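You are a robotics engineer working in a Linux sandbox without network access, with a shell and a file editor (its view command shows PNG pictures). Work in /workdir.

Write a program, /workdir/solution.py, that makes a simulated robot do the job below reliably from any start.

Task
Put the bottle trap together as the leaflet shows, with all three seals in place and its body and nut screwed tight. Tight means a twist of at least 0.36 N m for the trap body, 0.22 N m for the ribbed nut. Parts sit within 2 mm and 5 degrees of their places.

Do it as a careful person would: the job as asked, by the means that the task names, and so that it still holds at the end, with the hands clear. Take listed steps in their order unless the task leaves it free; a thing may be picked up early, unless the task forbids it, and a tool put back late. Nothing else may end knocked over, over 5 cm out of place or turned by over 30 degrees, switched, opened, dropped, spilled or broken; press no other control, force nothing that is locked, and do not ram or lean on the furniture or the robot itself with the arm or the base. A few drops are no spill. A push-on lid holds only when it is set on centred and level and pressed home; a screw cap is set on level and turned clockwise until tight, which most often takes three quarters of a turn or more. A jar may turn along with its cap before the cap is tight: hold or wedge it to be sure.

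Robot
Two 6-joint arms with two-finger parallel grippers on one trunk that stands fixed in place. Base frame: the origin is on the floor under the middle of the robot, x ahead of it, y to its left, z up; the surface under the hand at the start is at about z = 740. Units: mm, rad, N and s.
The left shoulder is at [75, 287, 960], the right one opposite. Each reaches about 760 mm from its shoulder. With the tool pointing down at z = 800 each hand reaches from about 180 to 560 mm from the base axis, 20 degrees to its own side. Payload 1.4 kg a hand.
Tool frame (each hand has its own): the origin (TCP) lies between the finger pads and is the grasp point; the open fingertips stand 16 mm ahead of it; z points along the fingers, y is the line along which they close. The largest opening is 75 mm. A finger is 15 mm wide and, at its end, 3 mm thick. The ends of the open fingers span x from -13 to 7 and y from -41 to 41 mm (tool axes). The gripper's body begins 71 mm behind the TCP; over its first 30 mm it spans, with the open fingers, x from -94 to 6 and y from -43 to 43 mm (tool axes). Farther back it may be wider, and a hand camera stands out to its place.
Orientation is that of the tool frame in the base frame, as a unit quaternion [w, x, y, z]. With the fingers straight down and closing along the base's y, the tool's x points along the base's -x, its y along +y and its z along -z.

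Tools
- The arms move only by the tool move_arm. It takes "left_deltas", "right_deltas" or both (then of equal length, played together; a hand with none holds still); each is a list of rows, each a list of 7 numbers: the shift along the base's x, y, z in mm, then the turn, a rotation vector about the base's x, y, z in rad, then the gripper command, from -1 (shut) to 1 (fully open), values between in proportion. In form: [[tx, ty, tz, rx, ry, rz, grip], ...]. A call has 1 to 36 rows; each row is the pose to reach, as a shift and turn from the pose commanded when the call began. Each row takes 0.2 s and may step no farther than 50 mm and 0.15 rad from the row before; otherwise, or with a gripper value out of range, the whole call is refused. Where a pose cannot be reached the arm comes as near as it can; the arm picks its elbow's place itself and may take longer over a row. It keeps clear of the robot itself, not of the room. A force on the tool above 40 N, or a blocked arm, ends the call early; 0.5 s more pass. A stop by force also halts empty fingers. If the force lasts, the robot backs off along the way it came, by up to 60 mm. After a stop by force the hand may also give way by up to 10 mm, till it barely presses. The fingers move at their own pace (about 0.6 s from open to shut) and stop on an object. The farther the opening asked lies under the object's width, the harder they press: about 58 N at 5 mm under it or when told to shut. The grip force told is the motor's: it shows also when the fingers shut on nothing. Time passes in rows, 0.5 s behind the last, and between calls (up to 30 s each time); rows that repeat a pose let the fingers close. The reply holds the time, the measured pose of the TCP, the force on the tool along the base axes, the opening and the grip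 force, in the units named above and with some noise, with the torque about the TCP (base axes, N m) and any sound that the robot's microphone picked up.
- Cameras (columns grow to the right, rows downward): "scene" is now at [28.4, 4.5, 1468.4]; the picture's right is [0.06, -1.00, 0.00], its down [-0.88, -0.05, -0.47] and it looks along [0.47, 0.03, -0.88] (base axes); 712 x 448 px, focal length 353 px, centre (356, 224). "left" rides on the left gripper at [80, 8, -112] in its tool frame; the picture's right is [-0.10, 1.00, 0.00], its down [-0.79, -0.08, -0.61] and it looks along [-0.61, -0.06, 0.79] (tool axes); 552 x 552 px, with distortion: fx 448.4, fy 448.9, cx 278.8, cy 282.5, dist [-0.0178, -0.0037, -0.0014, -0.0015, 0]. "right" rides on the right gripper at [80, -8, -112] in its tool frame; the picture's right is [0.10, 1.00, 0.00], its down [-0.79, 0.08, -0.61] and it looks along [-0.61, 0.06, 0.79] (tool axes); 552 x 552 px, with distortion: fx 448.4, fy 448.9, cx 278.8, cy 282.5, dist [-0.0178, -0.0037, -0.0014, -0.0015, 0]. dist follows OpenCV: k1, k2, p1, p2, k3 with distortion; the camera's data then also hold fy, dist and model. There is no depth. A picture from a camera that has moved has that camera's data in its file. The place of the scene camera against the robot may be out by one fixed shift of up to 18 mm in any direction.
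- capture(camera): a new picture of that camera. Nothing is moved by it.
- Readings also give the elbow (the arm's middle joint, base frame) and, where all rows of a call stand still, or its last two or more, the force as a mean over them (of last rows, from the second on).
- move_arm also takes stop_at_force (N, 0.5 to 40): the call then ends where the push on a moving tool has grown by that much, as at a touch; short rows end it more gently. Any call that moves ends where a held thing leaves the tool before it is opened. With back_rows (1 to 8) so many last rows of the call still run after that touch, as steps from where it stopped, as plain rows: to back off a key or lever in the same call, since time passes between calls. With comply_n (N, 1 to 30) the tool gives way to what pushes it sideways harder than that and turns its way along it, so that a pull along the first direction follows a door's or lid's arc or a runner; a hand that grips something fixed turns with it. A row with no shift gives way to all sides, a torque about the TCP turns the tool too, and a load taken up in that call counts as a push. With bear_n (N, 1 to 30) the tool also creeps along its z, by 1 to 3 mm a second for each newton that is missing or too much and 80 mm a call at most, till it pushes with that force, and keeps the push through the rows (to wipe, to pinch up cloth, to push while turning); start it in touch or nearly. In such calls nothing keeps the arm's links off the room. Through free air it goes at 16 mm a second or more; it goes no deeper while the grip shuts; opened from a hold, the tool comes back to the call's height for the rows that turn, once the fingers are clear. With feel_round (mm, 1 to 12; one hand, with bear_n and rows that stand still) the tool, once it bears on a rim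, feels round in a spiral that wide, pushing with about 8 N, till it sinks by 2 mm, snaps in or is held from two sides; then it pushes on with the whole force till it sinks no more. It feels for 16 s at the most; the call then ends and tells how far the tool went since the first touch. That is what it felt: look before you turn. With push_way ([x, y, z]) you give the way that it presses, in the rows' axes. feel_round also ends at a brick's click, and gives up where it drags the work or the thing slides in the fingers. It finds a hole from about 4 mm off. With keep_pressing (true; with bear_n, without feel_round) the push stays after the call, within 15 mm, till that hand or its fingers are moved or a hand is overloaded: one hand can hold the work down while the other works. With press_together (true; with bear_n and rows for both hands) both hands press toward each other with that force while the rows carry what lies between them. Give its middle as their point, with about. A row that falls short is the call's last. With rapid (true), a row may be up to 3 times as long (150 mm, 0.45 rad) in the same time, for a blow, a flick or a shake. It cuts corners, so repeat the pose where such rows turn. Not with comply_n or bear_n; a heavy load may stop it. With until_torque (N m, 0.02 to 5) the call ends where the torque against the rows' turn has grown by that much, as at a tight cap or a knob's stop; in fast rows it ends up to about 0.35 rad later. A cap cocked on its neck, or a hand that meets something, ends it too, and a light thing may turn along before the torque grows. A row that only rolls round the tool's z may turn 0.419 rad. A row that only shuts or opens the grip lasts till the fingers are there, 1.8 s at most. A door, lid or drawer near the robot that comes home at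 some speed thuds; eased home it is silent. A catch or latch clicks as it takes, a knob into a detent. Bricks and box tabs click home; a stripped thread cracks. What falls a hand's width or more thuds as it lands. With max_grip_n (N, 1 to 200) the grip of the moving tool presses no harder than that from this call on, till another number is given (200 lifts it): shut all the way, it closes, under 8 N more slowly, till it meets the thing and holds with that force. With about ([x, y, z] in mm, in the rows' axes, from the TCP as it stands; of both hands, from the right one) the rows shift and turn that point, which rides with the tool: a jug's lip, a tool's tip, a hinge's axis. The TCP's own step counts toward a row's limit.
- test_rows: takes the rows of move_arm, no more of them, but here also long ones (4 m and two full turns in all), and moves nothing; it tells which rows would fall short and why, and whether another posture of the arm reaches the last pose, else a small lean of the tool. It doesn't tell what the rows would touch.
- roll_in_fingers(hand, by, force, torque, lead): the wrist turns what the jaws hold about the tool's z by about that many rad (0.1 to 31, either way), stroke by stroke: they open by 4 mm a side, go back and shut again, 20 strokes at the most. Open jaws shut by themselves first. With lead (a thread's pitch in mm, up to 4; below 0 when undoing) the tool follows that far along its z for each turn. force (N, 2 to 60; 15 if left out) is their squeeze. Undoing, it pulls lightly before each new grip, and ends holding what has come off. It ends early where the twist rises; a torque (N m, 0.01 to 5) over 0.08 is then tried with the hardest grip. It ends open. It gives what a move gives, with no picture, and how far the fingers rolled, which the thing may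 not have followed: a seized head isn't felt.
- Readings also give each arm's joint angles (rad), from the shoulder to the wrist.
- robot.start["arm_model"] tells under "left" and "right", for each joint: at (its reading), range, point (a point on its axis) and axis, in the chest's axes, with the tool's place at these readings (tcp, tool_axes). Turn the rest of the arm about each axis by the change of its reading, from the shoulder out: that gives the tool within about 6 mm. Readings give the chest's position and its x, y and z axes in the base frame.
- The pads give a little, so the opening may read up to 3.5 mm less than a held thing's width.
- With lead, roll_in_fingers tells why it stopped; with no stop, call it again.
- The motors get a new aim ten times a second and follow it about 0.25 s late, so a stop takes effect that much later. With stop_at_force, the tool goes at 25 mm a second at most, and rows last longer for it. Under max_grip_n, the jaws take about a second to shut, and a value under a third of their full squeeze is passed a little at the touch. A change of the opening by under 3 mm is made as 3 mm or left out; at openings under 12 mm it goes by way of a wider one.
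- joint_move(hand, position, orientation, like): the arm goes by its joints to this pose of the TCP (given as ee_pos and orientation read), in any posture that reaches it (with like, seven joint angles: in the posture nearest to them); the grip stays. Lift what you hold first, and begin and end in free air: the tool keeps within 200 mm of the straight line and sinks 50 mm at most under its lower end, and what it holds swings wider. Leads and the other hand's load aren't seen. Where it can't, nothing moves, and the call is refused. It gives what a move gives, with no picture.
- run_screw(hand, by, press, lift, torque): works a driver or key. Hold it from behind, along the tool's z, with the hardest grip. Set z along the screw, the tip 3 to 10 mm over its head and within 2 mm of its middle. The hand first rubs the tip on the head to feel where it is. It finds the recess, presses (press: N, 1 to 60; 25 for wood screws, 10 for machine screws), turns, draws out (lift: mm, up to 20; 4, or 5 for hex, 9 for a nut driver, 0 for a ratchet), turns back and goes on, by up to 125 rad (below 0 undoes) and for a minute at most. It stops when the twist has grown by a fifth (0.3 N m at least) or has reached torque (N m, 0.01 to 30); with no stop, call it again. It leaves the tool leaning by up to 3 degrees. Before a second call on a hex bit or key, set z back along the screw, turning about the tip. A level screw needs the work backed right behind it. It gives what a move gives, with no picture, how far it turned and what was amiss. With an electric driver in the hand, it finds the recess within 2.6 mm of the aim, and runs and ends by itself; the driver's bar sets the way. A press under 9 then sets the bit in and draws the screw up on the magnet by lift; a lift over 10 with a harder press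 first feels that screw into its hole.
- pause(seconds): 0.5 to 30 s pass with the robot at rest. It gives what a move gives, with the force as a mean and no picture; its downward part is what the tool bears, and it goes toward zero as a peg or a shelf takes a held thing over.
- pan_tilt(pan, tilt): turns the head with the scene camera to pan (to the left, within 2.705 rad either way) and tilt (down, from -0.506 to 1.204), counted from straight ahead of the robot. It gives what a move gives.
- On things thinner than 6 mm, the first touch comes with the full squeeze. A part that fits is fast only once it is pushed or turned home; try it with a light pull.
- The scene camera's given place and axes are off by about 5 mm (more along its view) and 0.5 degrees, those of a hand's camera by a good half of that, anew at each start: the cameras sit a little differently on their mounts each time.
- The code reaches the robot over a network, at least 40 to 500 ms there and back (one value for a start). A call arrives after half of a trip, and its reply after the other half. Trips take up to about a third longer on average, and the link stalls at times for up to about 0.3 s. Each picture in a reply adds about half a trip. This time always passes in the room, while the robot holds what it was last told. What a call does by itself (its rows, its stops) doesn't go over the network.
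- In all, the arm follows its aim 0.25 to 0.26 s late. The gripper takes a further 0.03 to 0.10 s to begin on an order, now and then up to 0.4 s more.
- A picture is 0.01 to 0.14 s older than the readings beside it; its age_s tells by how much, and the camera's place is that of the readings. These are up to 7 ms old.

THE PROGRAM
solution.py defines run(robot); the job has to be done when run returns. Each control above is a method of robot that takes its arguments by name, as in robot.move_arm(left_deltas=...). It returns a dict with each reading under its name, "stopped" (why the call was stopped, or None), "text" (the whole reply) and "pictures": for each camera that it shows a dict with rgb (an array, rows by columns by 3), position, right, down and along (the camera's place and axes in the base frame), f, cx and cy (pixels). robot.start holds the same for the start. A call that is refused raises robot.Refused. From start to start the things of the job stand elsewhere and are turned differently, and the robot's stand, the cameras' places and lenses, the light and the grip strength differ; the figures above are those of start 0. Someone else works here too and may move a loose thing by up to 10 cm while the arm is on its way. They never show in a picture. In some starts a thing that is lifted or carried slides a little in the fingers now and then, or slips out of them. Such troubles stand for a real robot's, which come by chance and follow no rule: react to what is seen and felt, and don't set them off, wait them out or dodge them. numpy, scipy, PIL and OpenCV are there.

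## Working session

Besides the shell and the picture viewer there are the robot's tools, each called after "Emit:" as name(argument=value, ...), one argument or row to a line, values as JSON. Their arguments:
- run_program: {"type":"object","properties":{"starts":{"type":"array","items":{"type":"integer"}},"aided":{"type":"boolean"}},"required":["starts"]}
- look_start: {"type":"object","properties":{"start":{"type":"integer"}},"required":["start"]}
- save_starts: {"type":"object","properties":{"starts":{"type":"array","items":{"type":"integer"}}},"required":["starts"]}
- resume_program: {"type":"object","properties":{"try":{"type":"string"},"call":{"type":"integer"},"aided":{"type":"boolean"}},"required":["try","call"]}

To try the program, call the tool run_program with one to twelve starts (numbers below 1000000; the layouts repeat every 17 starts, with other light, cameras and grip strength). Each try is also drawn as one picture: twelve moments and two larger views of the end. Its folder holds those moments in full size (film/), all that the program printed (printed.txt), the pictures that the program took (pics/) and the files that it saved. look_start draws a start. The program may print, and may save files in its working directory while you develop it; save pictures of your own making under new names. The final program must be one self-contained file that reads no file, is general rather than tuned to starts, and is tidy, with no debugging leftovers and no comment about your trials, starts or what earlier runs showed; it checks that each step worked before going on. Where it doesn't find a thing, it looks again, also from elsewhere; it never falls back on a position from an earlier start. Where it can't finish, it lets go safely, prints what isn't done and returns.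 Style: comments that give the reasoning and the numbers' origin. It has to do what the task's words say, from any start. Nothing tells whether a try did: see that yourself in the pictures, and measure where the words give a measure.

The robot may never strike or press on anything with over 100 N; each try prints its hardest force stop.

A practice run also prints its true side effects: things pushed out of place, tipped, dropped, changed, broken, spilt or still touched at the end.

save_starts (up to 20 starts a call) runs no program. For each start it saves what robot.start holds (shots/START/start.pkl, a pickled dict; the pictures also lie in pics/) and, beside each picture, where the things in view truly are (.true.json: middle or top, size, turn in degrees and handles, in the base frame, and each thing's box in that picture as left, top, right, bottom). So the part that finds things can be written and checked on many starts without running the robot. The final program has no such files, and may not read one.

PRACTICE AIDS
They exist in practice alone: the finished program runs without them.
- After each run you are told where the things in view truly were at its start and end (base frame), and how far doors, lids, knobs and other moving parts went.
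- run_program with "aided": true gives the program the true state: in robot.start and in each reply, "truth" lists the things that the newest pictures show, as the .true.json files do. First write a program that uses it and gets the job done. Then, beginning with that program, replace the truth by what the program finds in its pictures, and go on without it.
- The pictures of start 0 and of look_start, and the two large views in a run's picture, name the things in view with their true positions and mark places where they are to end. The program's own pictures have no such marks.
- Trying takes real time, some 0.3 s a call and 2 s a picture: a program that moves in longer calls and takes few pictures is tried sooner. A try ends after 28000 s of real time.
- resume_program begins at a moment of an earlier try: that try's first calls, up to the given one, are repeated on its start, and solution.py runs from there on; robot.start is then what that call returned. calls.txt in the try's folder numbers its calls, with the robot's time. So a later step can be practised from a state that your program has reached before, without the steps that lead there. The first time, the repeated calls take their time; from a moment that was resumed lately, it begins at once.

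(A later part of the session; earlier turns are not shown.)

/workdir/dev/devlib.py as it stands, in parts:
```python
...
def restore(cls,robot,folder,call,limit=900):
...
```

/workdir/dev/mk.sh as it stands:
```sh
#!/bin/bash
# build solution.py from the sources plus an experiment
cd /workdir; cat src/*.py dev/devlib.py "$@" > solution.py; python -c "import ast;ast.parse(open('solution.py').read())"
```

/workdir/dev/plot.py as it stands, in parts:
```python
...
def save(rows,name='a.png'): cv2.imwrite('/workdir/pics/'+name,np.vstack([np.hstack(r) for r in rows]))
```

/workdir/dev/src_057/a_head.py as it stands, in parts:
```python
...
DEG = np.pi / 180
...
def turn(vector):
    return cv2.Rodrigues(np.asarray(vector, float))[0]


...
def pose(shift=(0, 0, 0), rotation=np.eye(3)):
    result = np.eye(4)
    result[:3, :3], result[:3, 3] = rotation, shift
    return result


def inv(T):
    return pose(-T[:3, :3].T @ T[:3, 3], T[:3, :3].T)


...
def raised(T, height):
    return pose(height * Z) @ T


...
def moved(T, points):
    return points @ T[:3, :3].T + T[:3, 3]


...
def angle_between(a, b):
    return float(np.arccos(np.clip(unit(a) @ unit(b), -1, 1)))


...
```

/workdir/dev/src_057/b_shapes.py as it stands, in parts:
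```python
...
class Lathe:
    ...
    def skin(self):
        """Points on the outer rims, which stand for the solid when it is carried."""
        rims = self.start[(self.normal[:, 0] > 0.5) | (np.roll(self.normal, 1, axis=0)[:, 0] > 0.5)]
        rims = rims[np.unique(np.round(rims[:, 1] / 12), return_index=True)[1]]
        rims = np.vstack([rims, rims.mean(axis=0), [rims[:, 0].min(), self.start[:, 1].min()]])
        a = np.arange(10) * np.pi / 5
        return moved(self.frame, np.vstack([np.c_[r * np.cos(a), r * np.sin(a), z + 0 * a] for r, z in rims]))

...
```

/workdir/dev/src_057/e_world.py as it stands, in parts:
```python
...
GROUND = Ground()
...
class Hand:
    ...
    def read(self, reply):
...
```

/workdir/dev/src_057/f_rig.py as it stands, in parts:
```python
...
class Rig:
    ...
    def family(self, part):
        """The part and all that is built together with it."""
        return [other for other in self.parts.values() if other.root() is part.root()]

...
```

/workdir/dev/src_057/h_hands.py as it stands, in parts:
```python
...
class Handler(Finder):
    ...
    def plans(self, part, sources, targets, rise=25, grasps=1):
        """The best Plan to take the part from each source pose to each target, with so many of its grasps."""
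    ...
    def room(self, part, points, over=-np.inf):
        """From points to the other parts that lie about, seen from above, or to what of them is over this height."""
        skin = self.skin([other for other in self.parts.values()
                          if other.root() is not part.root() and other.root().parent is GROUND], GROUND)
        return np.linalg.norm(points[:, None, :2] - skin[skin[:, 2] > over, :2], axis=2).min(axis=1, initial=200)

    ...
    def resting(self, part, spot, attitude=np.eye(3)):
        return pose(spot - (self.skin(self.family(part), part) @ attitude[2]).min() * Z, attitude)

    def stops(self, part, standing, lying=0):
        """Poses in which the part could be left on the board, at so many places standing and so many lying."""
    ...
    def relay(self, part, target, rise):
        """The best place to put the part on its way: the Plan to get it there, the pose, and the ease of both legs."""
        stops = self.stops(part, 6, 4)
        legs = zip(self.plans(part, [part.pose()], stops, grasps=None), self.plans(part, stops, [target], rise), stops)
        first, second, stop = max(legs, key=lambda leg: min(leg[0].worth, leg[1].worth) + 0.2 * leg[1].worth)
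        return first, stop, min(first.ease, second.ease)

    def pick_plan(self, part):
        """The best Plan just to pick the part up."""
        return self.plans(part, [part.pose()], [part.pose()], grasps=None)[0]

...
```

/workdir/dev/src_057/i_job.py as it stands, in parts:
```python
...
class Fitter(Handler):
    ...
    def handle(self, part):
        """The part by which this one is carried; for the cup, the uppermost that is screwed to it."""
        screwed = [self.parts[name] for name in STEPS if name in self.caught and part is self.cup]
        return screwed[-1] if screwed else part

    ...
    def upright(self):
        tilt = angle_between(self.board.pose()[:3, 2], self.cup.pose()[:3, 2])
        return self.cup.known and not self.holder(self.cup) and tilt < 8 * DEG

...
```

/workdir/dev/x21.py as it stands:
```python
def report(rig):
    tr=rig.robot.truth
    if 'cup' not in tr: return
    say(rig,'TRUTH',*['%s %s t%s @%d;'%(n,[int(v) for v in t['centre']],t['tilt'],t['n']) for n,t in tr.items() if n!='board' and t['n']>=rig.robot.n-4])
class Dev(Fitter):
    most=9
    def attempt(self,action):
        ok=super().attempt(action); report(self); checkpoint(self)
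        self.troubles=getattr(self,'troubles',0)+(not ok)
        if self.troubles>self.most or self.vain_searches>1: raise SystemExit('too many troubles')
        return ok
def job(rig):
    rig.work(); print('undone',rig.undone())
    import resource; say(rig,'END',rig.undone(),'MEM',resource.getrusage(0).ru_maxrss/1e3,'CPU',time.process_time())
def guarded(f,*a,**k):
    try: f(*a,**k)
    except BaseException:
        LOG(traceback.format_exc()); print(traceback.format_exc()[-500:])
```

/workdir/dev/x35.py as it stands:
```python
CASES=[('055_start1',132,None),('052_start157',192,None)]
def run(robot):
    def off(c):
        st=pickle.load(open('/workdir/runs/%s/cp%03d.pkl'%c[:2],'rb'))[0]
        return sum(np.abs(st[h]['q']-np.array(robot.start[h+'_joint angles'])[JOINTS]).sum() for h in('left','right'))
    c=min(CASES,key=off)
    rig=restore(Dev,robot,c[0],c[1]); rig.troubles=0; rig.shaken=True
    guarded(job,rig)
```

Emit:
run_program(
  starts=[162,163,164,165,166,167,168,169,170],
)

```text
start 162: the program ran to its end; ended at 805 s after 435 calls; force stops 0; side effects: none; picture: runs/058_start162/film.png
truly, at the start (base frame, mm): trap cup middle [518.0, 172.0, 777.0], turned 156.0 degrees; cup seal middle [370.0, 85.0, 761.0], turned -84.0 degrees; dip tube middle [399.0, 20.0, 798.0], turned -100.0 degrees; cone washer middle [392.0, -134.0, 763.0], turned -84.0 degrees; inlet pipe middle [524.0, -272.0, 791.0], turned -16.0 degrees; flat washer middle [400.0, -224.0, 761.0], turned -84.0 degrees; trap body middle [380.0, 222.0, 776.0], turned 126.0 degrees; ribbed nut middle [560.0, -89.0, 759.0], turned 81.0 degrees; trap parts board middle [431.0, -25.0, 752.0], turned -84.0 degrees
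truly, at the end (base frame, mm): trap cup middle [386.0, 19.0, 777.0], turned 14.0 degrees; cup seal middle [385.0, 19.0, 794.0], turned 125.0 degrees; inlet pipe middle [386.0, 19.0, 906.0], turned 24.0 degrees; flat washer middle [385.0, 18.0, 944.0], turned -128.0 degrees; trap body middle [394.0, 29.0, 836.0], turned 53.0 degrees; ribbed nut middle [386.0, 19.0, 875.0], turned -146.0 degrees; trap parts board middle [431.0, -25.0, 752.0], turned -84.0 degrees
Mishap: a part slipped out of the fingers
Mishap: the pipe is not where it was
The trap is assembled and tight.

start 163: the program ran to its end; ended at 1038 s after 459 calls; force stops 0; side effects: none; picture: runs/058_start163/film.png
truly, at the start (base frame, mm): trap cup middle [413.0, -181.0, 774.0], turned 49.0 degrees; cup seal middle [321.0, 223.0, 761.0], turned -86.0 degrees; dip tube middle [307.0, 104.0, 798.0], turned 127.0 degrees; cone washer middle [337.0, 4.0, 763.0], turned -86.0 degrees; inlet pipe middle [483.0, 144.0, 791.0], turned 12.0 degrees; flat washer middle [344.0, -86.0, 761.0], turned -86.0 degrees; trap body middle [453.0, 325.0, 776.0], turned -171.0 degrees; ribbed nut middle [385.0, 89.0, 759.0], turned -100.0 degrees; trap parts board middle [379.0, 112.0, 752.0], turned -86.0 degrees
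truly, at the end (base frame, mm): trap cup middle [407.0, -20.0, 777.0], turned -82.0 degrees; cup seal middle [406.0, -21.0, 794.0], turned -60.0 degrees; inlet pipe middle [407.0, -20.0, 906.0], turned -1.0 degrees; flat washer middle [407.0, -21.0, 944.0], turned -141.0 degrees; trap body middle [417.0, -12.0, 836.0], turned 40.0 degrees; ribbed nut middle [407.0, -20.0, 875.0], turned -155.0 degrees; trap parts board middle [379.0, 112.0, 752.0], turned -86.0 degrees
Mishap: the tube is not where it was
The trap is assembled and tight.

start 164: the program ran to its end; ended at 841 s after 424 calls; force stops 0; side effects: none; picture: runs/058_start164/film.png
truly, at the start (base frame, mm): trap cup middle [558.0, 137.0, 777.0], turned -15.0 degrees; cup seal middle [439.0, 232.0, 761.0], turned -93.0 degrees; dip tube middle [587.0, 60.0, 798.0], turned 87.0 degrees; cone washer middle [425.0, 12.0, 763.0], turned -93.0 degrees; inlet pipe middle [358.0, -146.0, 791.0], turned 59.0 degrees; flat washer middle [420.0, -78.0, 761.0], turned -93.0 degrees; trap body middle [332.0, 168.0, 772.0], turned 82.0 degrees; ribbed nut middle [350.0, 262.0, 758.0], turned 106.0 degrees; trap parts board middle [481.0, 114.0, 752.0], turned -93.0 degrees
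truly, at the end (base frame, mm): trap cup middle [451.0, 121.0, 777.0], turned -168.0 degrees; inlet pipe middle [451.0, 122.0, 906.0], turned 95.0 degrees; flat washer middle [451.0, 122.0, 944.0], turned -121.0 degrees; trap body middle [443.0, 110.0, 836.0], turned -129.0 degrees; ribbed nut middle [451.0, 121.0, 875.0], turned 53.0 degrees; trap parts board middle [481.0, 114.0, 752.0], turned -93.0 degrees
The trap is assembled and tight.

start 165: the program ran to its end; ended at 783 s after 422 calls; force stops 0; side effects: none; picture: runs/058_start165/film.png
truly, at the start (base frame, mm): trap cup middle [539.0, 19.0, 777.0], turned 159.0 degrees; cup seal middle [387.0, 121.0, 761.0], turned -82.0 degrees; dip tube middle [553.0, 124.0, 798.0], turned 149.0 degrees; cone washer middle [419.0, -97.0, 763.0], turned -82.0 degrees; inlet pipe middle [371.0, -262.0, 791.0], turned -132.0 degrees; flat washer middle [433.0, -186.0, 761.0], turned -82.0 degrees; trap body middle [389.0, 241.0, 776.0], turned -178.0 degrees; ribbed nut middle [338.0, -115.0, 759.0], turned -141.0 degrees; trap parts board middle [454.0, 14.0, 752.0], turned -82.0 degrees
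truly, at the end (base frame, mm): trap cup middle [373.0, 14.0, 777.0], turned -109.0 degrees; cup seal middle [372.0, 15.0, 794.0], turned 48.0 degrees; cone washer middle [373.0, 14.0, 877.0], turned -40.0 degrees; inlet pipe middle [373.0, 14.0, 906.0], turned -47.0 degrees; flat washer middle [374.0, 14.0, 944.0], turned -88.0 degrees; trap body middle [369.0, 27.0, 836.0], turned 106.0 degrees; ribbed nut middle [373.0, 14.0, 875.0], turned 169.0 degrees; trap parts board middle [453.0, 14.0, 752.0], turned -82.0 degrees
Mishap: the cone is not on its seat
The trap is assembled and tight.

start 166: the program ran to its end; ended at 769 s after 403 calls; force stops 0; side effects: none; picture: runs/058_start166/film.png
truly, at the start (base frame, mm): trap cup middle [397.0, 102.0, 777.0], turned -68.0 degrees; cup seal middle [403.0, 213.0, 761.0], turned -92.0 degrees; dip tube middle [543.0, 111.0, 798.0], turned 164.0 degrees; cone washer middle [396.0, -7.0, 763.0], turned -92.0 degrees; inlet pipe middle [576.0, -29.0, 791.0], turned 153.0 degrees; flat washer middle [393.0, -97.0, 761.0], turned -92.0 degrees; trap body middle [564.0, 287.0, 776.0], turned -40.0 degrees; ribbed nut middle [496.0, 46.0, 759.0], turned 169.0 degrees; trap parts board middle [450.0, 96.0, 752.0], turned -92.0 degrees
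truly, at the end (base frame, mm): trap cup middle [458.0, 67.0, 777.0], turned 149.0 degrees; cup seal middle [459.0, 67.0, 794.0], turned -78.0 degrees; inlet pipe middle [459.0, 67.0, 906.0], turned 163.0 degrees; flat washer middle [459.0, 67.0, 944.0], turned -117.0 degrees; trap body middle [445.0, 71.0, 836.0], turned 162.0 degrees; ribbed nut middle [458.0, 67.0, 875.0], turned 131.0 degrees; trap parts board middle [450.0, 96.0, 752.0], turned -92.0 degrees
The trap is assembled and tight.

start 167: the program ran to its end; ended at 810 s after 437 calls; force stops 0; side effects: none; picture: runs/058_start167/film.png
truly, at the start (base frame, mm): trap cup middle [301.0, -126.0, 774.0], turned 145.0 degrees; cup seal middle [386.0, 103.0, 761.0], turned -87.0 degrees; dip tube middle [363.0, -33.0, 798.0], turned -173.0 degrees; cone washer middle [398.0, -117.0, 763.0], turned -87.0 degrees; inlet pipe middle [473.0, -186.0, 791.0], turned 53.0 degrees; flat washer middle [403.0, -207.0, 761.0], turned -87.0 degrees; trap body middle [466.0, 90.0, 776.0], turned 87.0 degrees; ribbed nut middle [578.0, -43.0, 759.0], turned 107.0 degrees; trap parts board middle [442.0, -10.0, 752.0], turned -87.0 degrees
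truly, at the end (base frame, mm): trap cup middle [417.0, 25.0, 777.0], turned 176.0 degrees; cup seal middle [416.0, 25.0, 794.0], turned -117.0 degrees; inlet pipe middle [418.0, 25.0, 906.0], turned 88.0 degrees; flat washer middle [417.0, 24.0, 944.0], turned -111.0 degrees; trap body middle [424.0, 36.0, 836.0], turned 55.0 degrees; ribbed nut middle [417.0, 25.0, 875.0], turned -68.0 degrees; trap parts board middle [442.0, -10.0, 752.0], turned -87.0 degrees
The trap is assembled and tight.

start 168: the program ran to its end; ended at 889 s after 470 calls; force stops 0; side effects: none; picture: runs/058_start168/film.png
truly, at the start (base frame, mm): trap cup middle [470.0, 127.0, 773.0], turned 26.0 degrees; cup seal middle [270.0, 102.0, 761.0], turned -83.0 degrees; dip tube middle [219.0, -170.0, 798.0], turned 56.0 degrees; cone washer middle [297.0, -116.0, 763.0], turned -83.0 degrees; inlet pipe middle [231.0, -11.0, 791.0], turned 176.0 degrees; flat washer middle [307.0, -205.0, 761.0], turned -83.0 degrees; trap body middle [358.0, 136.0, 776.0], turned 11.0 degrees; ribbed nut middle [394.0, -17.0, 759.0], turned 131.0 degrees; trap parts board middle [334.0, -6.0, 752.0], turned -83.0 degrees; trap leaflet middle [672.0, -4.0, 873.0], turned -104.0 degrees
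truly, at the end (base frame, mm): trap cup middle [358.0, 20.0, 777.0], turned 102.0 degrees; cup seal middle [358.0, 20.0, 794.0], turned -36.0 degrees; inlet pipe middle [358.0, 21.0, 906.0], turned -141.0 degrees; flat washer middle [359.0, 21.0, 944.0], turned -129.0 degrees; trap body middle [360.0, 34.0, 836.0], turned 81.0 degrees; ribbed nut middle [358.0, 20.0, 875.0], turned 5.0 degrees; trap parts board middle [334.0, -6.0, 752.0], turned -83.0 degrees
Mishap: the cone is not on its seat
Mishap: the nut is not where it was
The trap is assembled and tight.

start 169: the program ran to its end; ended at 760 s after 370 calls; force stops 0; side effects: none; picture: runs/058_start169/film.png
truly, at the start (base frame, mm): trap cup middle [474.0, 20.0, 777.0], turned 103.0 degrees; cup seal middle [295.0, 118.0, 761.0], turned -91.0 degrees; dip tube middle [360.0, -88.0, 798.0], turned -110.0 degrees; cone washer middle [293.0, -102.0, 763.0], turned -91.0 degrees; inlet pipe middle [235.0, -35.0, 791.0], turned -116.0 degrees; flat washer middle [292.0, -192.0, 761.0], turned -91.0 degrees; trap body middle [390.0, 253.0, 776.0], turned -122.0 degrees; ribbed nut middle [201.0, -241.0, 758.0], turned 129.0 degrees; trap parts board middle [344.0, 2.0, 752.0], turned -91.0 degrees; trap leaflet middle [654.0, 122.0, 873.0], turned -85.0 degrees
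truly, at the end (base frame, mm): trap cup middle [373.0, 23.0, 777.0], turned -1.0 degrees; cup seal middle [374.0, 23.0, 794.0], turned -49.0 degrees; inlet pipe middle [373.0, 23.0, 906.0], turned -105.0 degrees; flat washer middle [372.0, 23.0, 944.0], turned -138.0 degrees; trap body middle [361.0, 18.0, 836.0], turned -157.0 degrees; ribbed nut middle [373.0, 23.0, 875.0], turned -24.0 degrees; trap parts board middle [344.0, 2.0, 752.0], turned -91.0 degrees
The trap is assembled and tight.

start 170: the program ran to its end; ended at 1003 s after 466 calls; force stops 0; side effects: none; picture: runs/058_start170/film.png
truly, at the start (base frame, mm): trap cup middle [447.0, -210.0, 777.0], turned -107.0 degrees; cup seal middle [374.0, 176.0, 761.0], turned -85.0 degrees; dip tube middle [522.0, 172.0, 798.0], turned 132.0 degrees; cone washer middle [394.0, -44.0, 763.0], turned -85.0 degrees; inlet pipe middle [275.0, -123.0, 760.0], turned -79.0 degrees; flat washer middle [403.0, -133.0, 761.0], turned -85.0 degrees; trap body middle [364.0, 268.0, 776.0], turned 84.0 degrees; ribbed nut middle [590.0, -41.0, 757.0], turned -166.0 degrees; trap parts board middle [434.0, 66.0, 752.0], turned -85.0 degrees
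truly, at the end (base frame, mm): trap cup middle [356.0, 20.0, 777.0], turned 59.0 degrees; cup seal middle [356.0, 19.0, 794.0], turned -144.0 degrees; inlet pipe middle [355.0, 19.0, 906.0], turned 33.0 degrees; flat washer middle [355.0, 20.0, 944.0], turned -134.0 degrees; trap body middle [351.0, 7.0, 836.0], turned -110.0 degrees; ribbed nut middle [356.0, 20.0, 875.0], turned 21.0 degrees; trap parts board middle [434.0, 66.0, 752.0], turned -85.0 degrees
Mishap: the pipe could not be centred
The trap is assembled and tight.
```

```bash
cd /workdir; ls runs/058_start162 runs/058_start162/film; python - <<'EOF'
from PIL import Image
import glob
ims=[]
for k in range(162,171):
    im=Image.open(f'runs/058_start{k}/film.png'); ims.append(im.crop((0,600,640,1000)))
W=Image.new('RGB',(1920,1200))
for i,im in enumerate(ims): W.paste(im,(640*(i%3),400*(i//3)))
W.save('pics/a.png')
EOF
```

```text
runs/058_start162:
calls.txt
film
film.png
pics
printed.txt
solution.py

runs/058_start162/film:
00_0s.png
01_28s.png
02_62s.png
03_112s.png
04_144s.png
05_184s.png
06_232s.png
07_305s.png
08_378s.png
09_534s.png
10_667s.png
11_805s.png
```

View /workdir/pics/a.png

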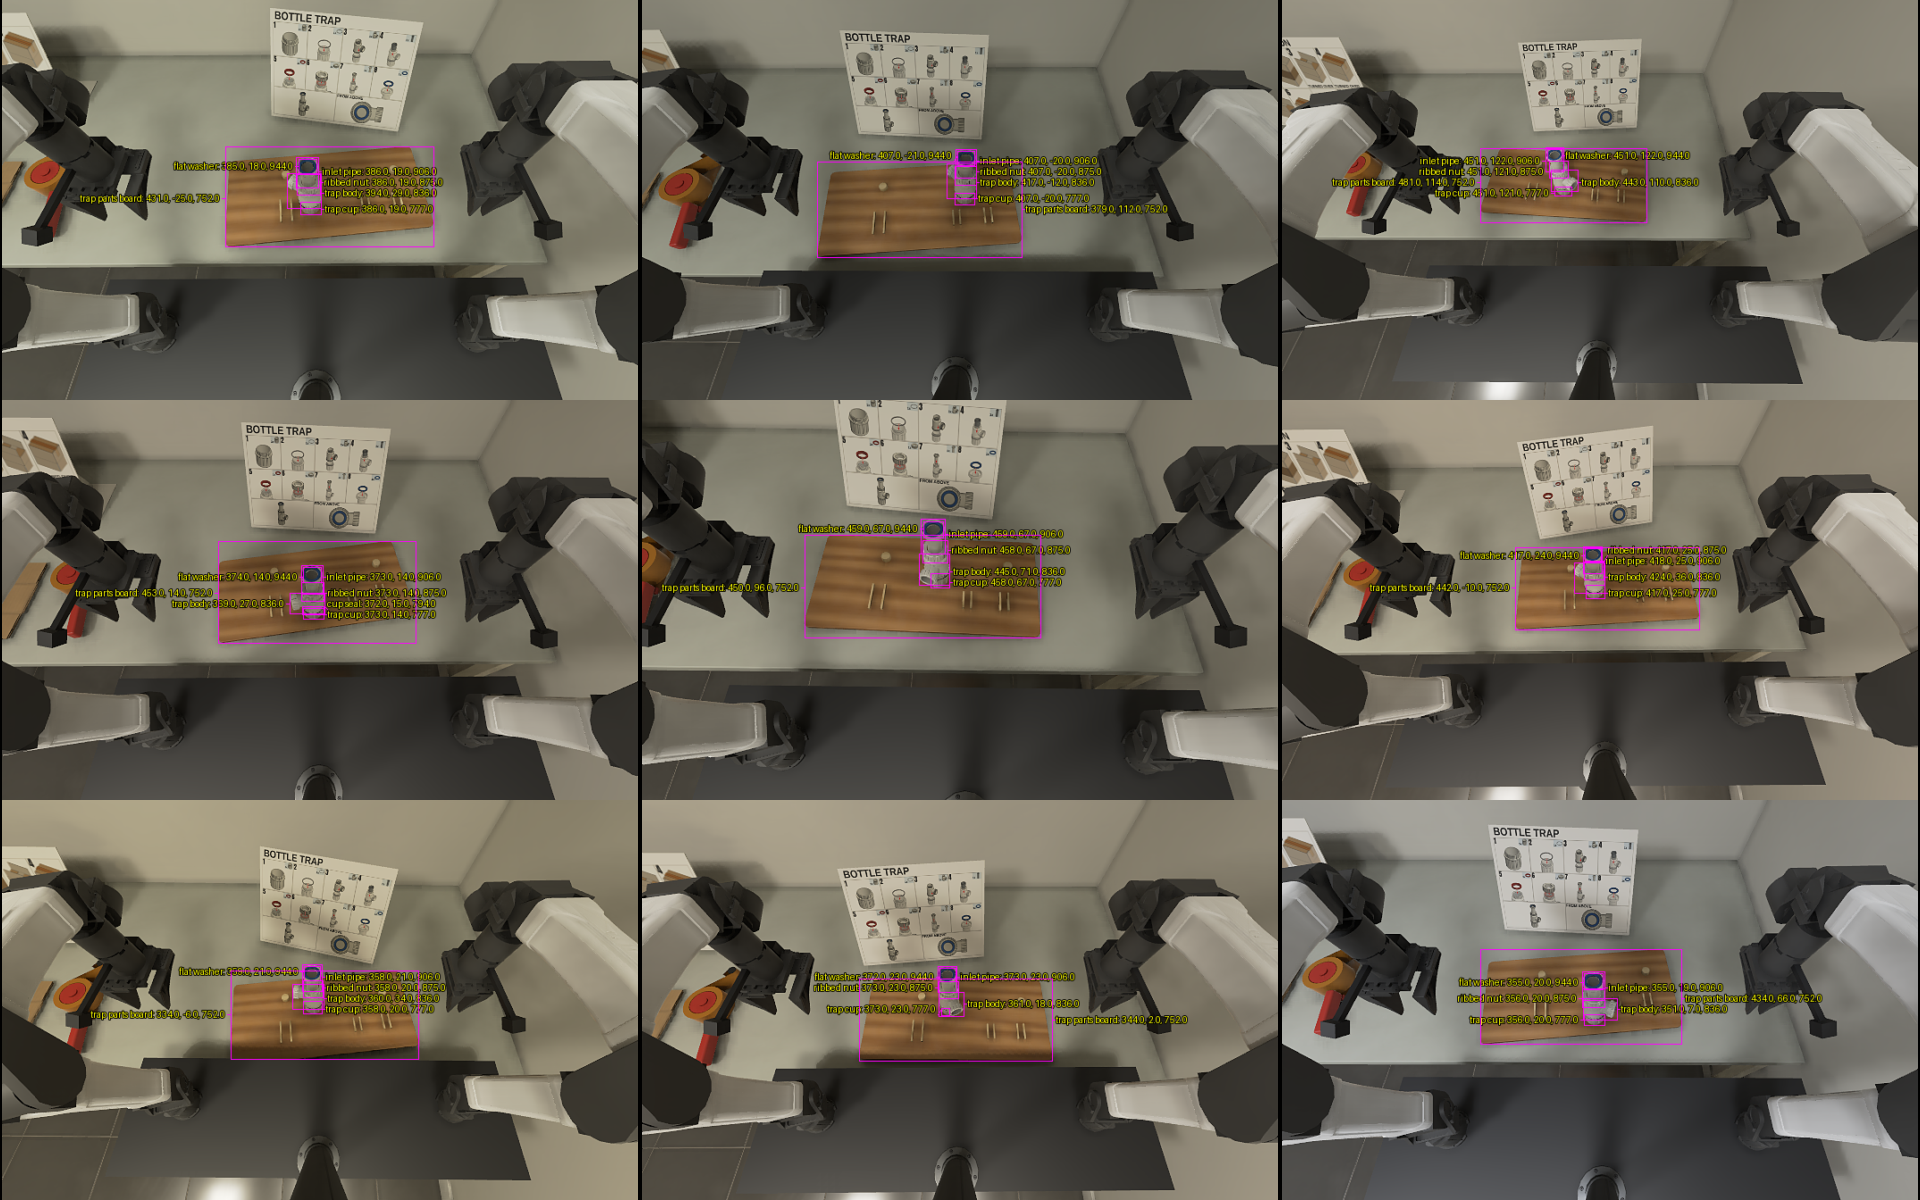

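```bash
cd /workdir; dev/mk.sh dev/x21.py dev/x35.py
```

```text
(no output)
```

Emit:
resume_program(
  try="052_start157",
  call=192,
  aided=true,
)

```text
start 157: the program ran to its end; ended at 436 s after 11 calls; force stops 0; side effects: none; picture: runs/059_start157/film.png
truly, at the start (base frame, mm): trap cup middle [513.0, 58.0, 777.0], turned -72.0 degrees; cup seal middle [410.0, 199.0, 761.0], turned -94.0 degrees; dip tube middle [583.0, 277.0, 798.0], turned -157.0 degrees; cone washer middle [394.0, -21.0, 763.0], turned -94.0 degrees; inlet pipe middle [360.0, 66.0, 791.0], turned -160.0 degrees; flat washer middle [387.0, -110.0, 761.0], turned -94.0 degrees; trap body middle [391.0, 322.0, 776.0], turned 107.0 degrees; ribbed nut middle [316.0, -46.0, 759.0], turned 156.0 degrees; trap parts board middle [451.0, 81.0, 752.0], turned -94.0 degrees
truly, at the end (base frame, mm): trap cup middle [430.0, 104.0, 780.0], turned 89.0 degrees; cup seal middle [410.0, 105.0, 780.0], turned -84.0 degrees; dip tube middle [583.0, 277.0, 798.0], turned -157.0 degrees; cone washer middle [394.0, -21.0, 763.0], turned -94.0 degrees; inlet pipe middle [307.0, 70.0, 765.0], turned -88.0 degrees; flat washer middle [387.0, -110.0, 761.0], turned -94.0 degrees; trap body middle [364.0, 91.0, 778.0], turned -90.0 degrees; ribbed nut middle [316.0, -46.0, 759.0], turned 156.0 degrees; trap parts board middle [451.0, 81.0, 752.0], turned -94.0 degrees
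Mishap: no hand can take the body to its place
Mishap: no hand can take the body to its place
Mishap: no hand can take the body to its place
Mishap: no hand can take the body to its place
Mishap: no hand can take the body to its place
Mishap: no hand can take the body to its place
Mishap: no hand can take the body to its place
Mishap: no hand can take the body to its place
Mishap: no hand can take the body to its place
Mishap: no hand can take the body to its place
n.py", line 2595, in job
    rig.work(); print('undone',rig.undone())
    ~~~~~~~~^^
  File "solution.py", line 2489, in work
    in_a_row = 0 if self.attempt(self.advance) else in_a_row + 1
                    ~~~~~~~~~~~~^^^^^^^^^^^^^^
  File "solution.py", line 2592, in attempt
    if self.troubles>self.most or self.vain_searches>1: raise SystemExit('too many troubles')
                                                        ^^^^^^^^^^^^^^^^^^^^^^^^^^^^^^^^^^^^^
SystemExit: too many troubles
```

```bash
cd /workdir; grep -v "CHECKP\|\] \(looks\|end\|align\|wind\|second\|outlet\) \|TEXT.*torque" runs/059_start157/log.txt | awk '!/snapshot/ || ++n<12' | cut -c1-220 | head -70
```

```text
[193 394/2] site [451.7 135.1 777. ] [108.6] [182.5] 2 18 -5.22
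[193 394/3] relay body -1.0 -1.0 left [390.5 269.5 842.1] [0. 0. 1.]
[193 394/3] plan body -1.0 left tilt 165.0
[193 394/3] TROUBLE Stuck('no hand can take the body to its place') False
[193 394/3] TRUTH cup [430, 104, 780] t90 @193; seal [410, 105, 780] t87 @193; tube [583, 277, 798] t0 @193; cone [394, -21, 763] t0 @193; pipe [307, 70, 765] t92 @193; washer [387, -110, 761] t0 @193; body [364, 91, 778
[194 399/6] site [451.7 135.1 777. ] [108.6] [182.5] 2 18 -5.22
[194 399/8] relay body -1.0 -1.0 left [390.5 269.5 842.1] [0. 0. 1.]
[194 399/8] plan body -1.0 left tilt 165.0
[194 399/8] TROUBLE Stuck('no hand can take the body to its place') False
[194 399/8] TRUTH cup [430, 104, 780] t90 @194; seal [410, 105, 780] t87 @194; tube [583, 277, 798] t0 @194; cone [394, -21, 763] t0 @194; pipe [307, 70, 765] t92 @194; washer [387, -110, 761] t0 @194; body [364, 91, 778
[196 406/12] TRUTH cup [430, 104, 780] t90 @196; seal [410, 105, 780] t87 @196; tube [583, 277, 798] t0 @196; cone [394, -21, 763] t0 @196; pipe [307, 70, 765] t92 @196; washer [387, -110, 761] t0 @196; body [364, 91, 77
[196 406/13] site [451.7 135.1 777. ] [108.6] [182.5] 2 18 -5.22
[196 406/14] relay body -1.0 -1.0 left [390.5 269.5 842.1] [0. 0. 1.]
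[196 406/14] plan body -1.0 left tilt 165.0
[196 406/14] TROUBLE Stuck('no hand can take the body to its place') False
[196 406/14] TRUTH cup [430, 104, 780] t90 @196; seal [410, 105, 780] t87 @196; tube [583, 277, 798] t0 @196; cone [394, -21, 763] t0 @196; pipe [307, 70, 765] t92 @196; washer [387, -110, 761] t0 @196; body [364, 91, 77
[197 411/17] site [451.7 135.1 777. ] [108.6] [182.5] 2 18 -5.22
[197 411/18] relay body -1.0 -1.0 left [390.5 269.5 842.1] [0. 0. 1.]
[197 411/18] plan body -1.0 left tilt 165.0
[197 411/18] TROUBLE Stuck('no hand can take the body to its place') False
[197 411/18] TRUTH cup [430, 104, 780] t90 @197; seal [410, 105, 780] t87 @197; tube [583, 277, 798] t0 @197; cone [394, -21, 763] t0 @197; pipe [307, 70, 765] t92 @197; washer [387, -110, 761] t0 @197; body [364, 91, 77
[198 415/20] TRUTH cup [430, 104, 780] t90 @198; seal [410, 105, 780] t87 @198; tube [583, 277, 798] t0 @198; cone [394, -21, 763] t0 @198; pipe [307, 70, 765] t92 @198; washer [387, -110, 761] t0 @198; body [364, 91, 77
[198 415/21] site [451.7 135.1 777. ] [108.6] [182.5] 2 18 -5.22
[198 415/23] relay body -1.0 -1.0 left [390.5 269.5 842.1] [0. 0. 1.]
[198 415/23] plan body -1.0 left tilt 165.0
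[198 415/23] TROUBLE Stuck('no hand can take the body to its place') False
[198 415/23] TRUTH cup [430, 104, 780] t90 @198; seal [410, 105, 780] t87 @198; tube [583, 277, 798] t0 @198; cone [394, -21, 763] t0 @198; pipe [307, 70, 765] t92 @198; washer [387, -110, 761] t0 @198; body [364, 91, 77
[199 420/25] site [451.7 135.1 777. ] [108.6] [182.5] 2 18 -5.22
[199 420/27] relay body -1.0 -1.0 left [390.5 269.5 842.1] [0. 0. 1.]
[199 420/27] plan body -1.0 left tilt 165.0
[199 420/27] TROUBLE Stuck('no hand can take the body to its place') False
[199 420/27] TRUTH cup [430, 104, 780] t90 @199; seal [410, 105, 780] t87 @199; tube [583, 277, 798] t0 @199; cone [394, -21, 763] t0 @199; pipe [307, 70, 765] t92 @199; washer [387, -110, 761] t0 @199; body [364, 91, 77
[200 424/29] TRUTH cup [430, 104, 780] t90 @200; seal [410, 105, 780] t87 @200; tube [583, 277, 798] t0 @200; cone [394, -21, 763] t0 @200; pipe [307, 70, 765] t92 @200; washer [387, -110, 761] t0 @200; body [364, 91, 77
[200 424/30] site [451.7 135.1 777. ] [108.6] [182.5] 2 18 -5.22
[200 424/31] relay body -1.0 -1.0 left [390.5 269.5 842.1] [0. 0. 1.]
[200 424/31] plan body -1.0 left tilt 165.0
[200 424/31] TROUBLE Stuck('no hand can take the body to its place') False
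[200 424/31] TRUTH cup [430, 104, 780] t90 @200; seal [410, 105, 780] t87 @200; tube [583, 277, 798] t0 @200; cone [394, -21, 763] t0 @200; pipe [307, 70, 765] t92 @200; washer [387, -110, 761] t0 @200; body [364, 91, 77
[201 428/33] site [451.7 135.1 777. ] [108.6] [182.5] 2 18 -5.22
[201 428/35] relay body -1.0 -1.0 left [390.5 269.5 842.1] [0. 0. 1.]
[201 428/35] plan body -1.0 left tilt 165.0
[201 428/35] TROUBLE Stuck('no hand can take the body to its place') False
[201 428/35] TRUTH cup [430, 104, 780] t90 @201; seal [410, 105, 780] t87 @201; tube [583, 277, 798] t0 @201; cone [394, -21, 763] t0 @201; pipe [307, 70, 765] t92 @201; washer [387, -110, 761] t0 @201; body [364, 91, 77
[202 432/37] TRUTH cup [430, 104, 780] t90 @202; seal [410, 105, 780] t87 @202; tube [583, 277, 798] t0 @202; cone [394, -21, 763] t0 @202; pipe [307, 70, 765] t92 @202; washer [387, -110, 761] t0 @202; body [364, 91, 77
[202 432/37] site [451.7 135.1 777. ] [108.6] [182.5] 2 18 -5.22
[202 432/38] relay body -1.0 -1.0 left [390.5 269.5 842.1] [0. 0. 1.]
[202 432/38] plan body -1.0 left tilt 165.0
[202 432/38] TROUBLE Stuck('no hand can take the body to its place') False
[202 432/38] TRUTH cup [430, 104, 780] t90 @202; seal [410, 105, 780] t87 @202; tube [583, 277, 798] t0 @202; cone [394, -21, 763] t0 @202; pipe [307, 70, 765] t92 @202; washer [387, -110, 761] t0 @202; body [364, 91, 77
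[203 436/41] site [451.7 135.1 777. ] [108.6] [182.5] 2 18 -5.22
[203 436/43] relay body -1.0 -1.0 left [390.5 269.5 842.1] [0. 0. 1.]
[203 436/43] plan body -1.0 left tilt 165.0
[203 436/43] TROUBLE Stuck('no hand can take the body to its place') False
[203 436/43] TRUTH cup [430, 104, 780] t90 @203; seal [410, 105, 780] t87 @203; tube [583, 277, 798] t0 @203; cone [394, -21, 763] t0 @203; pipe [307, 70, 765] t92 @203; washer [387, -110, 761] t0 @203; body [364, 91, 77
Traceback (most recent call last):
  File "solution.py", line 2598, in guarded
    try: f(*a,**k)
         ~^^^^^^^^
  File "solution.py", line 2595, in job
    rig.work(); print('undone',rig.undone())
    ~~~~~~~~^^
  File "solution.py", line 2489, in work
    in_a_row = 0 if self.attempt(self.advance) else in_a_row + 1
                    ~~~~~~~~~~~~^^^^^^^^^^^^^^
  File "solution.py", line 2592, in attempt
    if self.troubles>self.most or self.vain_searches>1: raise SystemExit('too many troubles')
                                                        ^^^^^^^^^^^^^^^^^^^^^^^^^^^^^^^^^^^^^
SystemExit: too many troubles
```

```bash
cd /workdir; cat > dev/offl.py <<'EOF'
import sys,os,pickle
os.chdir('/tmp')
src=''.join(open('/workdir/src/'+f).read() for f in sorted(os.listdir('/workdir/src')))+open('/workdir/dev/devlib.py').read()
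exec(src)
LOG=print
class R:
    class Refused(Exception): pass
    def __init__(s,run): s.start=pickle.load(open('/workdir/runs/%s/start.pkl'%run,'rb'))
def load(run,call): return restore(Fitter,R(run),run,call)
EOF
cat > /tmp/t5.py <<'EOF'
exec(open('/workdir/dev/offl.py').read())
rig=load('059_start157',196); P=rig.parts; b=P['body']
print([ (n,p.known) for n,p in P.items()], rig.upright(), rig.handle(rig.cup).name)
p=rig.pick_plan(b); print(p.ease,p.hand.name,angle_between(p.tool[:3,2],-Z)/DEG)
print(b.pose(), P['pipe'].pose())
st=rig.stops(b,6,4); pl=rig.plans(b,[b.pose()],st,grasps=None); print([round(x.ease,2) for x in pl])
pl=rig.plans(b,st,[st[0]]); print([round(x.ease,2) for x in pl])
p=rig.pick_plan(P['pipe']); print('pipe',p.ease)
P['pipe'].local=pose((200,200,0))@P['pipe'].local
pl=rig.plans(b,[b.pose()],st,grasps=None); print([round(x.ease,2) for x in pl])
EOF
python /tmp/t5.py
```

```text
[('cup', True), ('seal', True), ('body', True), ('tube', True), ('cone', True), ('nut', True), ('pipe', True), ('washer', True)] False body
0.7558291538253801 left 75.0
[[  0.    0.   -1.  371.3]
 [ -1.   -0.2  -0.  107.5]
 [ -0.2   1.    0.  780.1]
 [  0.    0.    0.    1. ]] [[ -0.1  -0.   -1.  313.5]
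 [ -1.    0.    0.1  72.8]
 [  0.    1.   -0.  764.8]
 [  0.    0.    0.    1. ]]
[np.float64(-1.0), np.float64(-1.0), np.float64(-1.0), np.float64(-1.0), np.float64(-1.0), np.float64(-1.0)]
[np.float64(1.0), np.float64(1.0), np.float64(1.0), np.float64(1.0), np.float64(1.0), np.float64(1.0)]
pipe 0.49407670058585207
[np.float64(0.19), np.float64(0.19), np.float64(0.19), np.float64(0.19), np.float64(0.19), np.float64(0.19)]
```

```bash
cd /workdir; sed -n 116,160p src/b_shapes.py; cat > dev/t91.py <<'EOF'
exec(open('/workdir/dev/offl.py').read())
import time
LOG=lambda *a:None
rng=np.random.default_rng(1); out=[]
for run,call in (('059_start157',196),('057_start1',271),('052_start156',None)):
    if call is None: continue
    rig=load(run,call); P=rig.parts; b=P['body']; cup=rig.cup
    for i in range(int(sys.argv[1])):
        while 1:
            spot=moved(rig.board.pose(),np.r_[rng.uniform(-1,1,2)*[200,150],0]); Rr=turn(Z*rng.uniform(0,7))@turn(X*np.pi/2)@turn(Z*rng.choice([-10,190])*DEG)
            T=rig.resting(b,spot,Rr); cup.parent=GROUND; cup.local=T@inv(inv(cup.pose())@b.pose())
            sk=rig.skin(rig.family(b),GROUND)
            if rig.room(b,sk[::5]).min()>2 and sk[:,0].min()>175: break
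        t=time.time()
        sites=rig.stops(cup,24); lift=(inv(cup.pose())@b.pose())[2,3]; tg=raised(sites,lift)
        e=np.array([p.ease for p in rig.plans(b,[b.pose()],tg)]); k=e.argmax(); r=np.nan
        if e[k]<.3: r=rig.relay(b,tg[0] if e[k]<=0 else tg[k],25)[2]
        out.append((e[k],r))
        if e[k]<.3: print(run,b.pose()[:3,3],b.pose()[:2,2],'direct %.2f relay %.2f pick %.2f'%(e[k],r,rig.pick_plan(b).ease),len(rig.stops(b,6,4)),'%.1fs'%(time.time()-t),flush=True)
o=np.array(out); print('n',len(o),'fail',np.mean(np.fmax(o[:,0],o[:,1])<=0.03))
EOF
timeout 550 python dev/t91.py 25
```

```text
    return Part(shapes[0].paint, *(Lathe(lathe.start, inv(poses[0]) @ T @ lathe.frame, lathe.dull)
                                   for shape, T in zip(shapes, poses) for lathe in shape.lathes))


class Board:
    """The parts board with its rails and pegs; origin in the middle of its top, x along its length."""
    HALF = np.array([280.2, 135.2])
    CORNER = 15.0
    # Rails: middle x, middle y, half length; each is 4.6 mm wide and 9 mm high.
    RAILS = [(-130.0, -50.0, 34.0), (-100.0, -50.0, 34.0), (95.5, -50.0, 23.5), (114.5, -50.0, 23.5),
             (185.0, -50.0, 24.0), (205.0, -50.0, 24.0)]
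    PEGS = [(-110.2, 64.2), (204.7, 49.7)]
    PEG = [(0, 0), (11.6, 0), (11.6, 13.7), (0, 13.7)]

    def __init__(self):
        self.pegs = [Lathe(self.PEG, pose([x, y, 0])) for x, y in self.PEGS]

    def fittings_distance(self, points):
        rails = [box_distance(points, (x - 2.3, y - half, 0), (x + 2.3, y + half, 9)) for x, y, half in self.RAILS]
        return np.min(rails + [peg.distance(points) for peg in self.pegs], axis=0)

    def distance(self, points):
        return np.minimum(box_distance(points, np.r_[-self.HALF, -20], np.r_[self.HALF, 0]),
                          self.fittings_distance(points))

    def edges(self, eye, step):
        sides = []
        for out, along in ((X, Y), (-X, Y), (Y, X), (-Y, X)):
            middle = out * np.r_[self.HALF, 0]
            end = along * (np.r_[self.HALF, 0] - self.CORNER)
            # The edges are rounded: the wood ends near the foot of a side that faces the eye, else near its top.
            middle = middle - (7.6 if (eye - middle) @ out > 0 else 1.5) * Z
            sides.append(line_edges([middle - end, middle + end], out, 4.0))
        fittings = [peg.edges(eye, 2.5) for peg in self.pegs]
        fittings = [rows[rows[:, 2].any(axis=1) & (rows[:, 0, 2] > 5)] for rows in fittings]
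        for x, y, half in self.RAILS:
            for side in (1, -1):
                flank, tip = x + 2.3 * side, y + half * side
                fittings.append(line_edges([(flank, y - half, 8.8), (flank, y + half, 8.8)], side * X, 4.0))
                fittings.append(line_edges([(x - 1, tip, 8.8), (x + 1, tip, 8.8)], side * Y, 1.0))
        sides, fittings = np.vstack(sides), np.vstack(fittings)
        return np.vstack([sides, fittings]), np.array(["wood"] * len(sides) + ["light"] * len(fittings))


class Leaflet:
059_start157 [608.  210.7 779.7] [-0.5  0.9] direct -1.00 relay -1.00 pick -1.00 6 1.4s
059_start157 [316.8 184.5 779.7] [-1.   0.2] direct -1.00 relay -1.00 pick 0.69 6 1.7s
059_start157 [545.5 180.8 779.7] [ 1.  -0.1] direct -1.00 relay -1.00 pick 1.00 6 1.5s
057_start1 [226.5  -5.5 779.7] [-1.   0.3] direct -1.00 relay -1.00 pick -1.00 6 1.9s
057_start1 [318.6  22.1 779.7] [-1.   0.1] direct 0.14 relay 0.14 pick 0.30 6 1.7s
057_start1 [ 366.  -130.8  779.7] [ 0.9 -0.5] direct 0.14 relay 0.14 pick 1.00 6 1.5s
057_start1 [282.1   8.1 780.1] [-0.3 -0.9] direct -1.00 relay -1.00 pick -1.00 6 1.3s
n 50 fail 0.1
```

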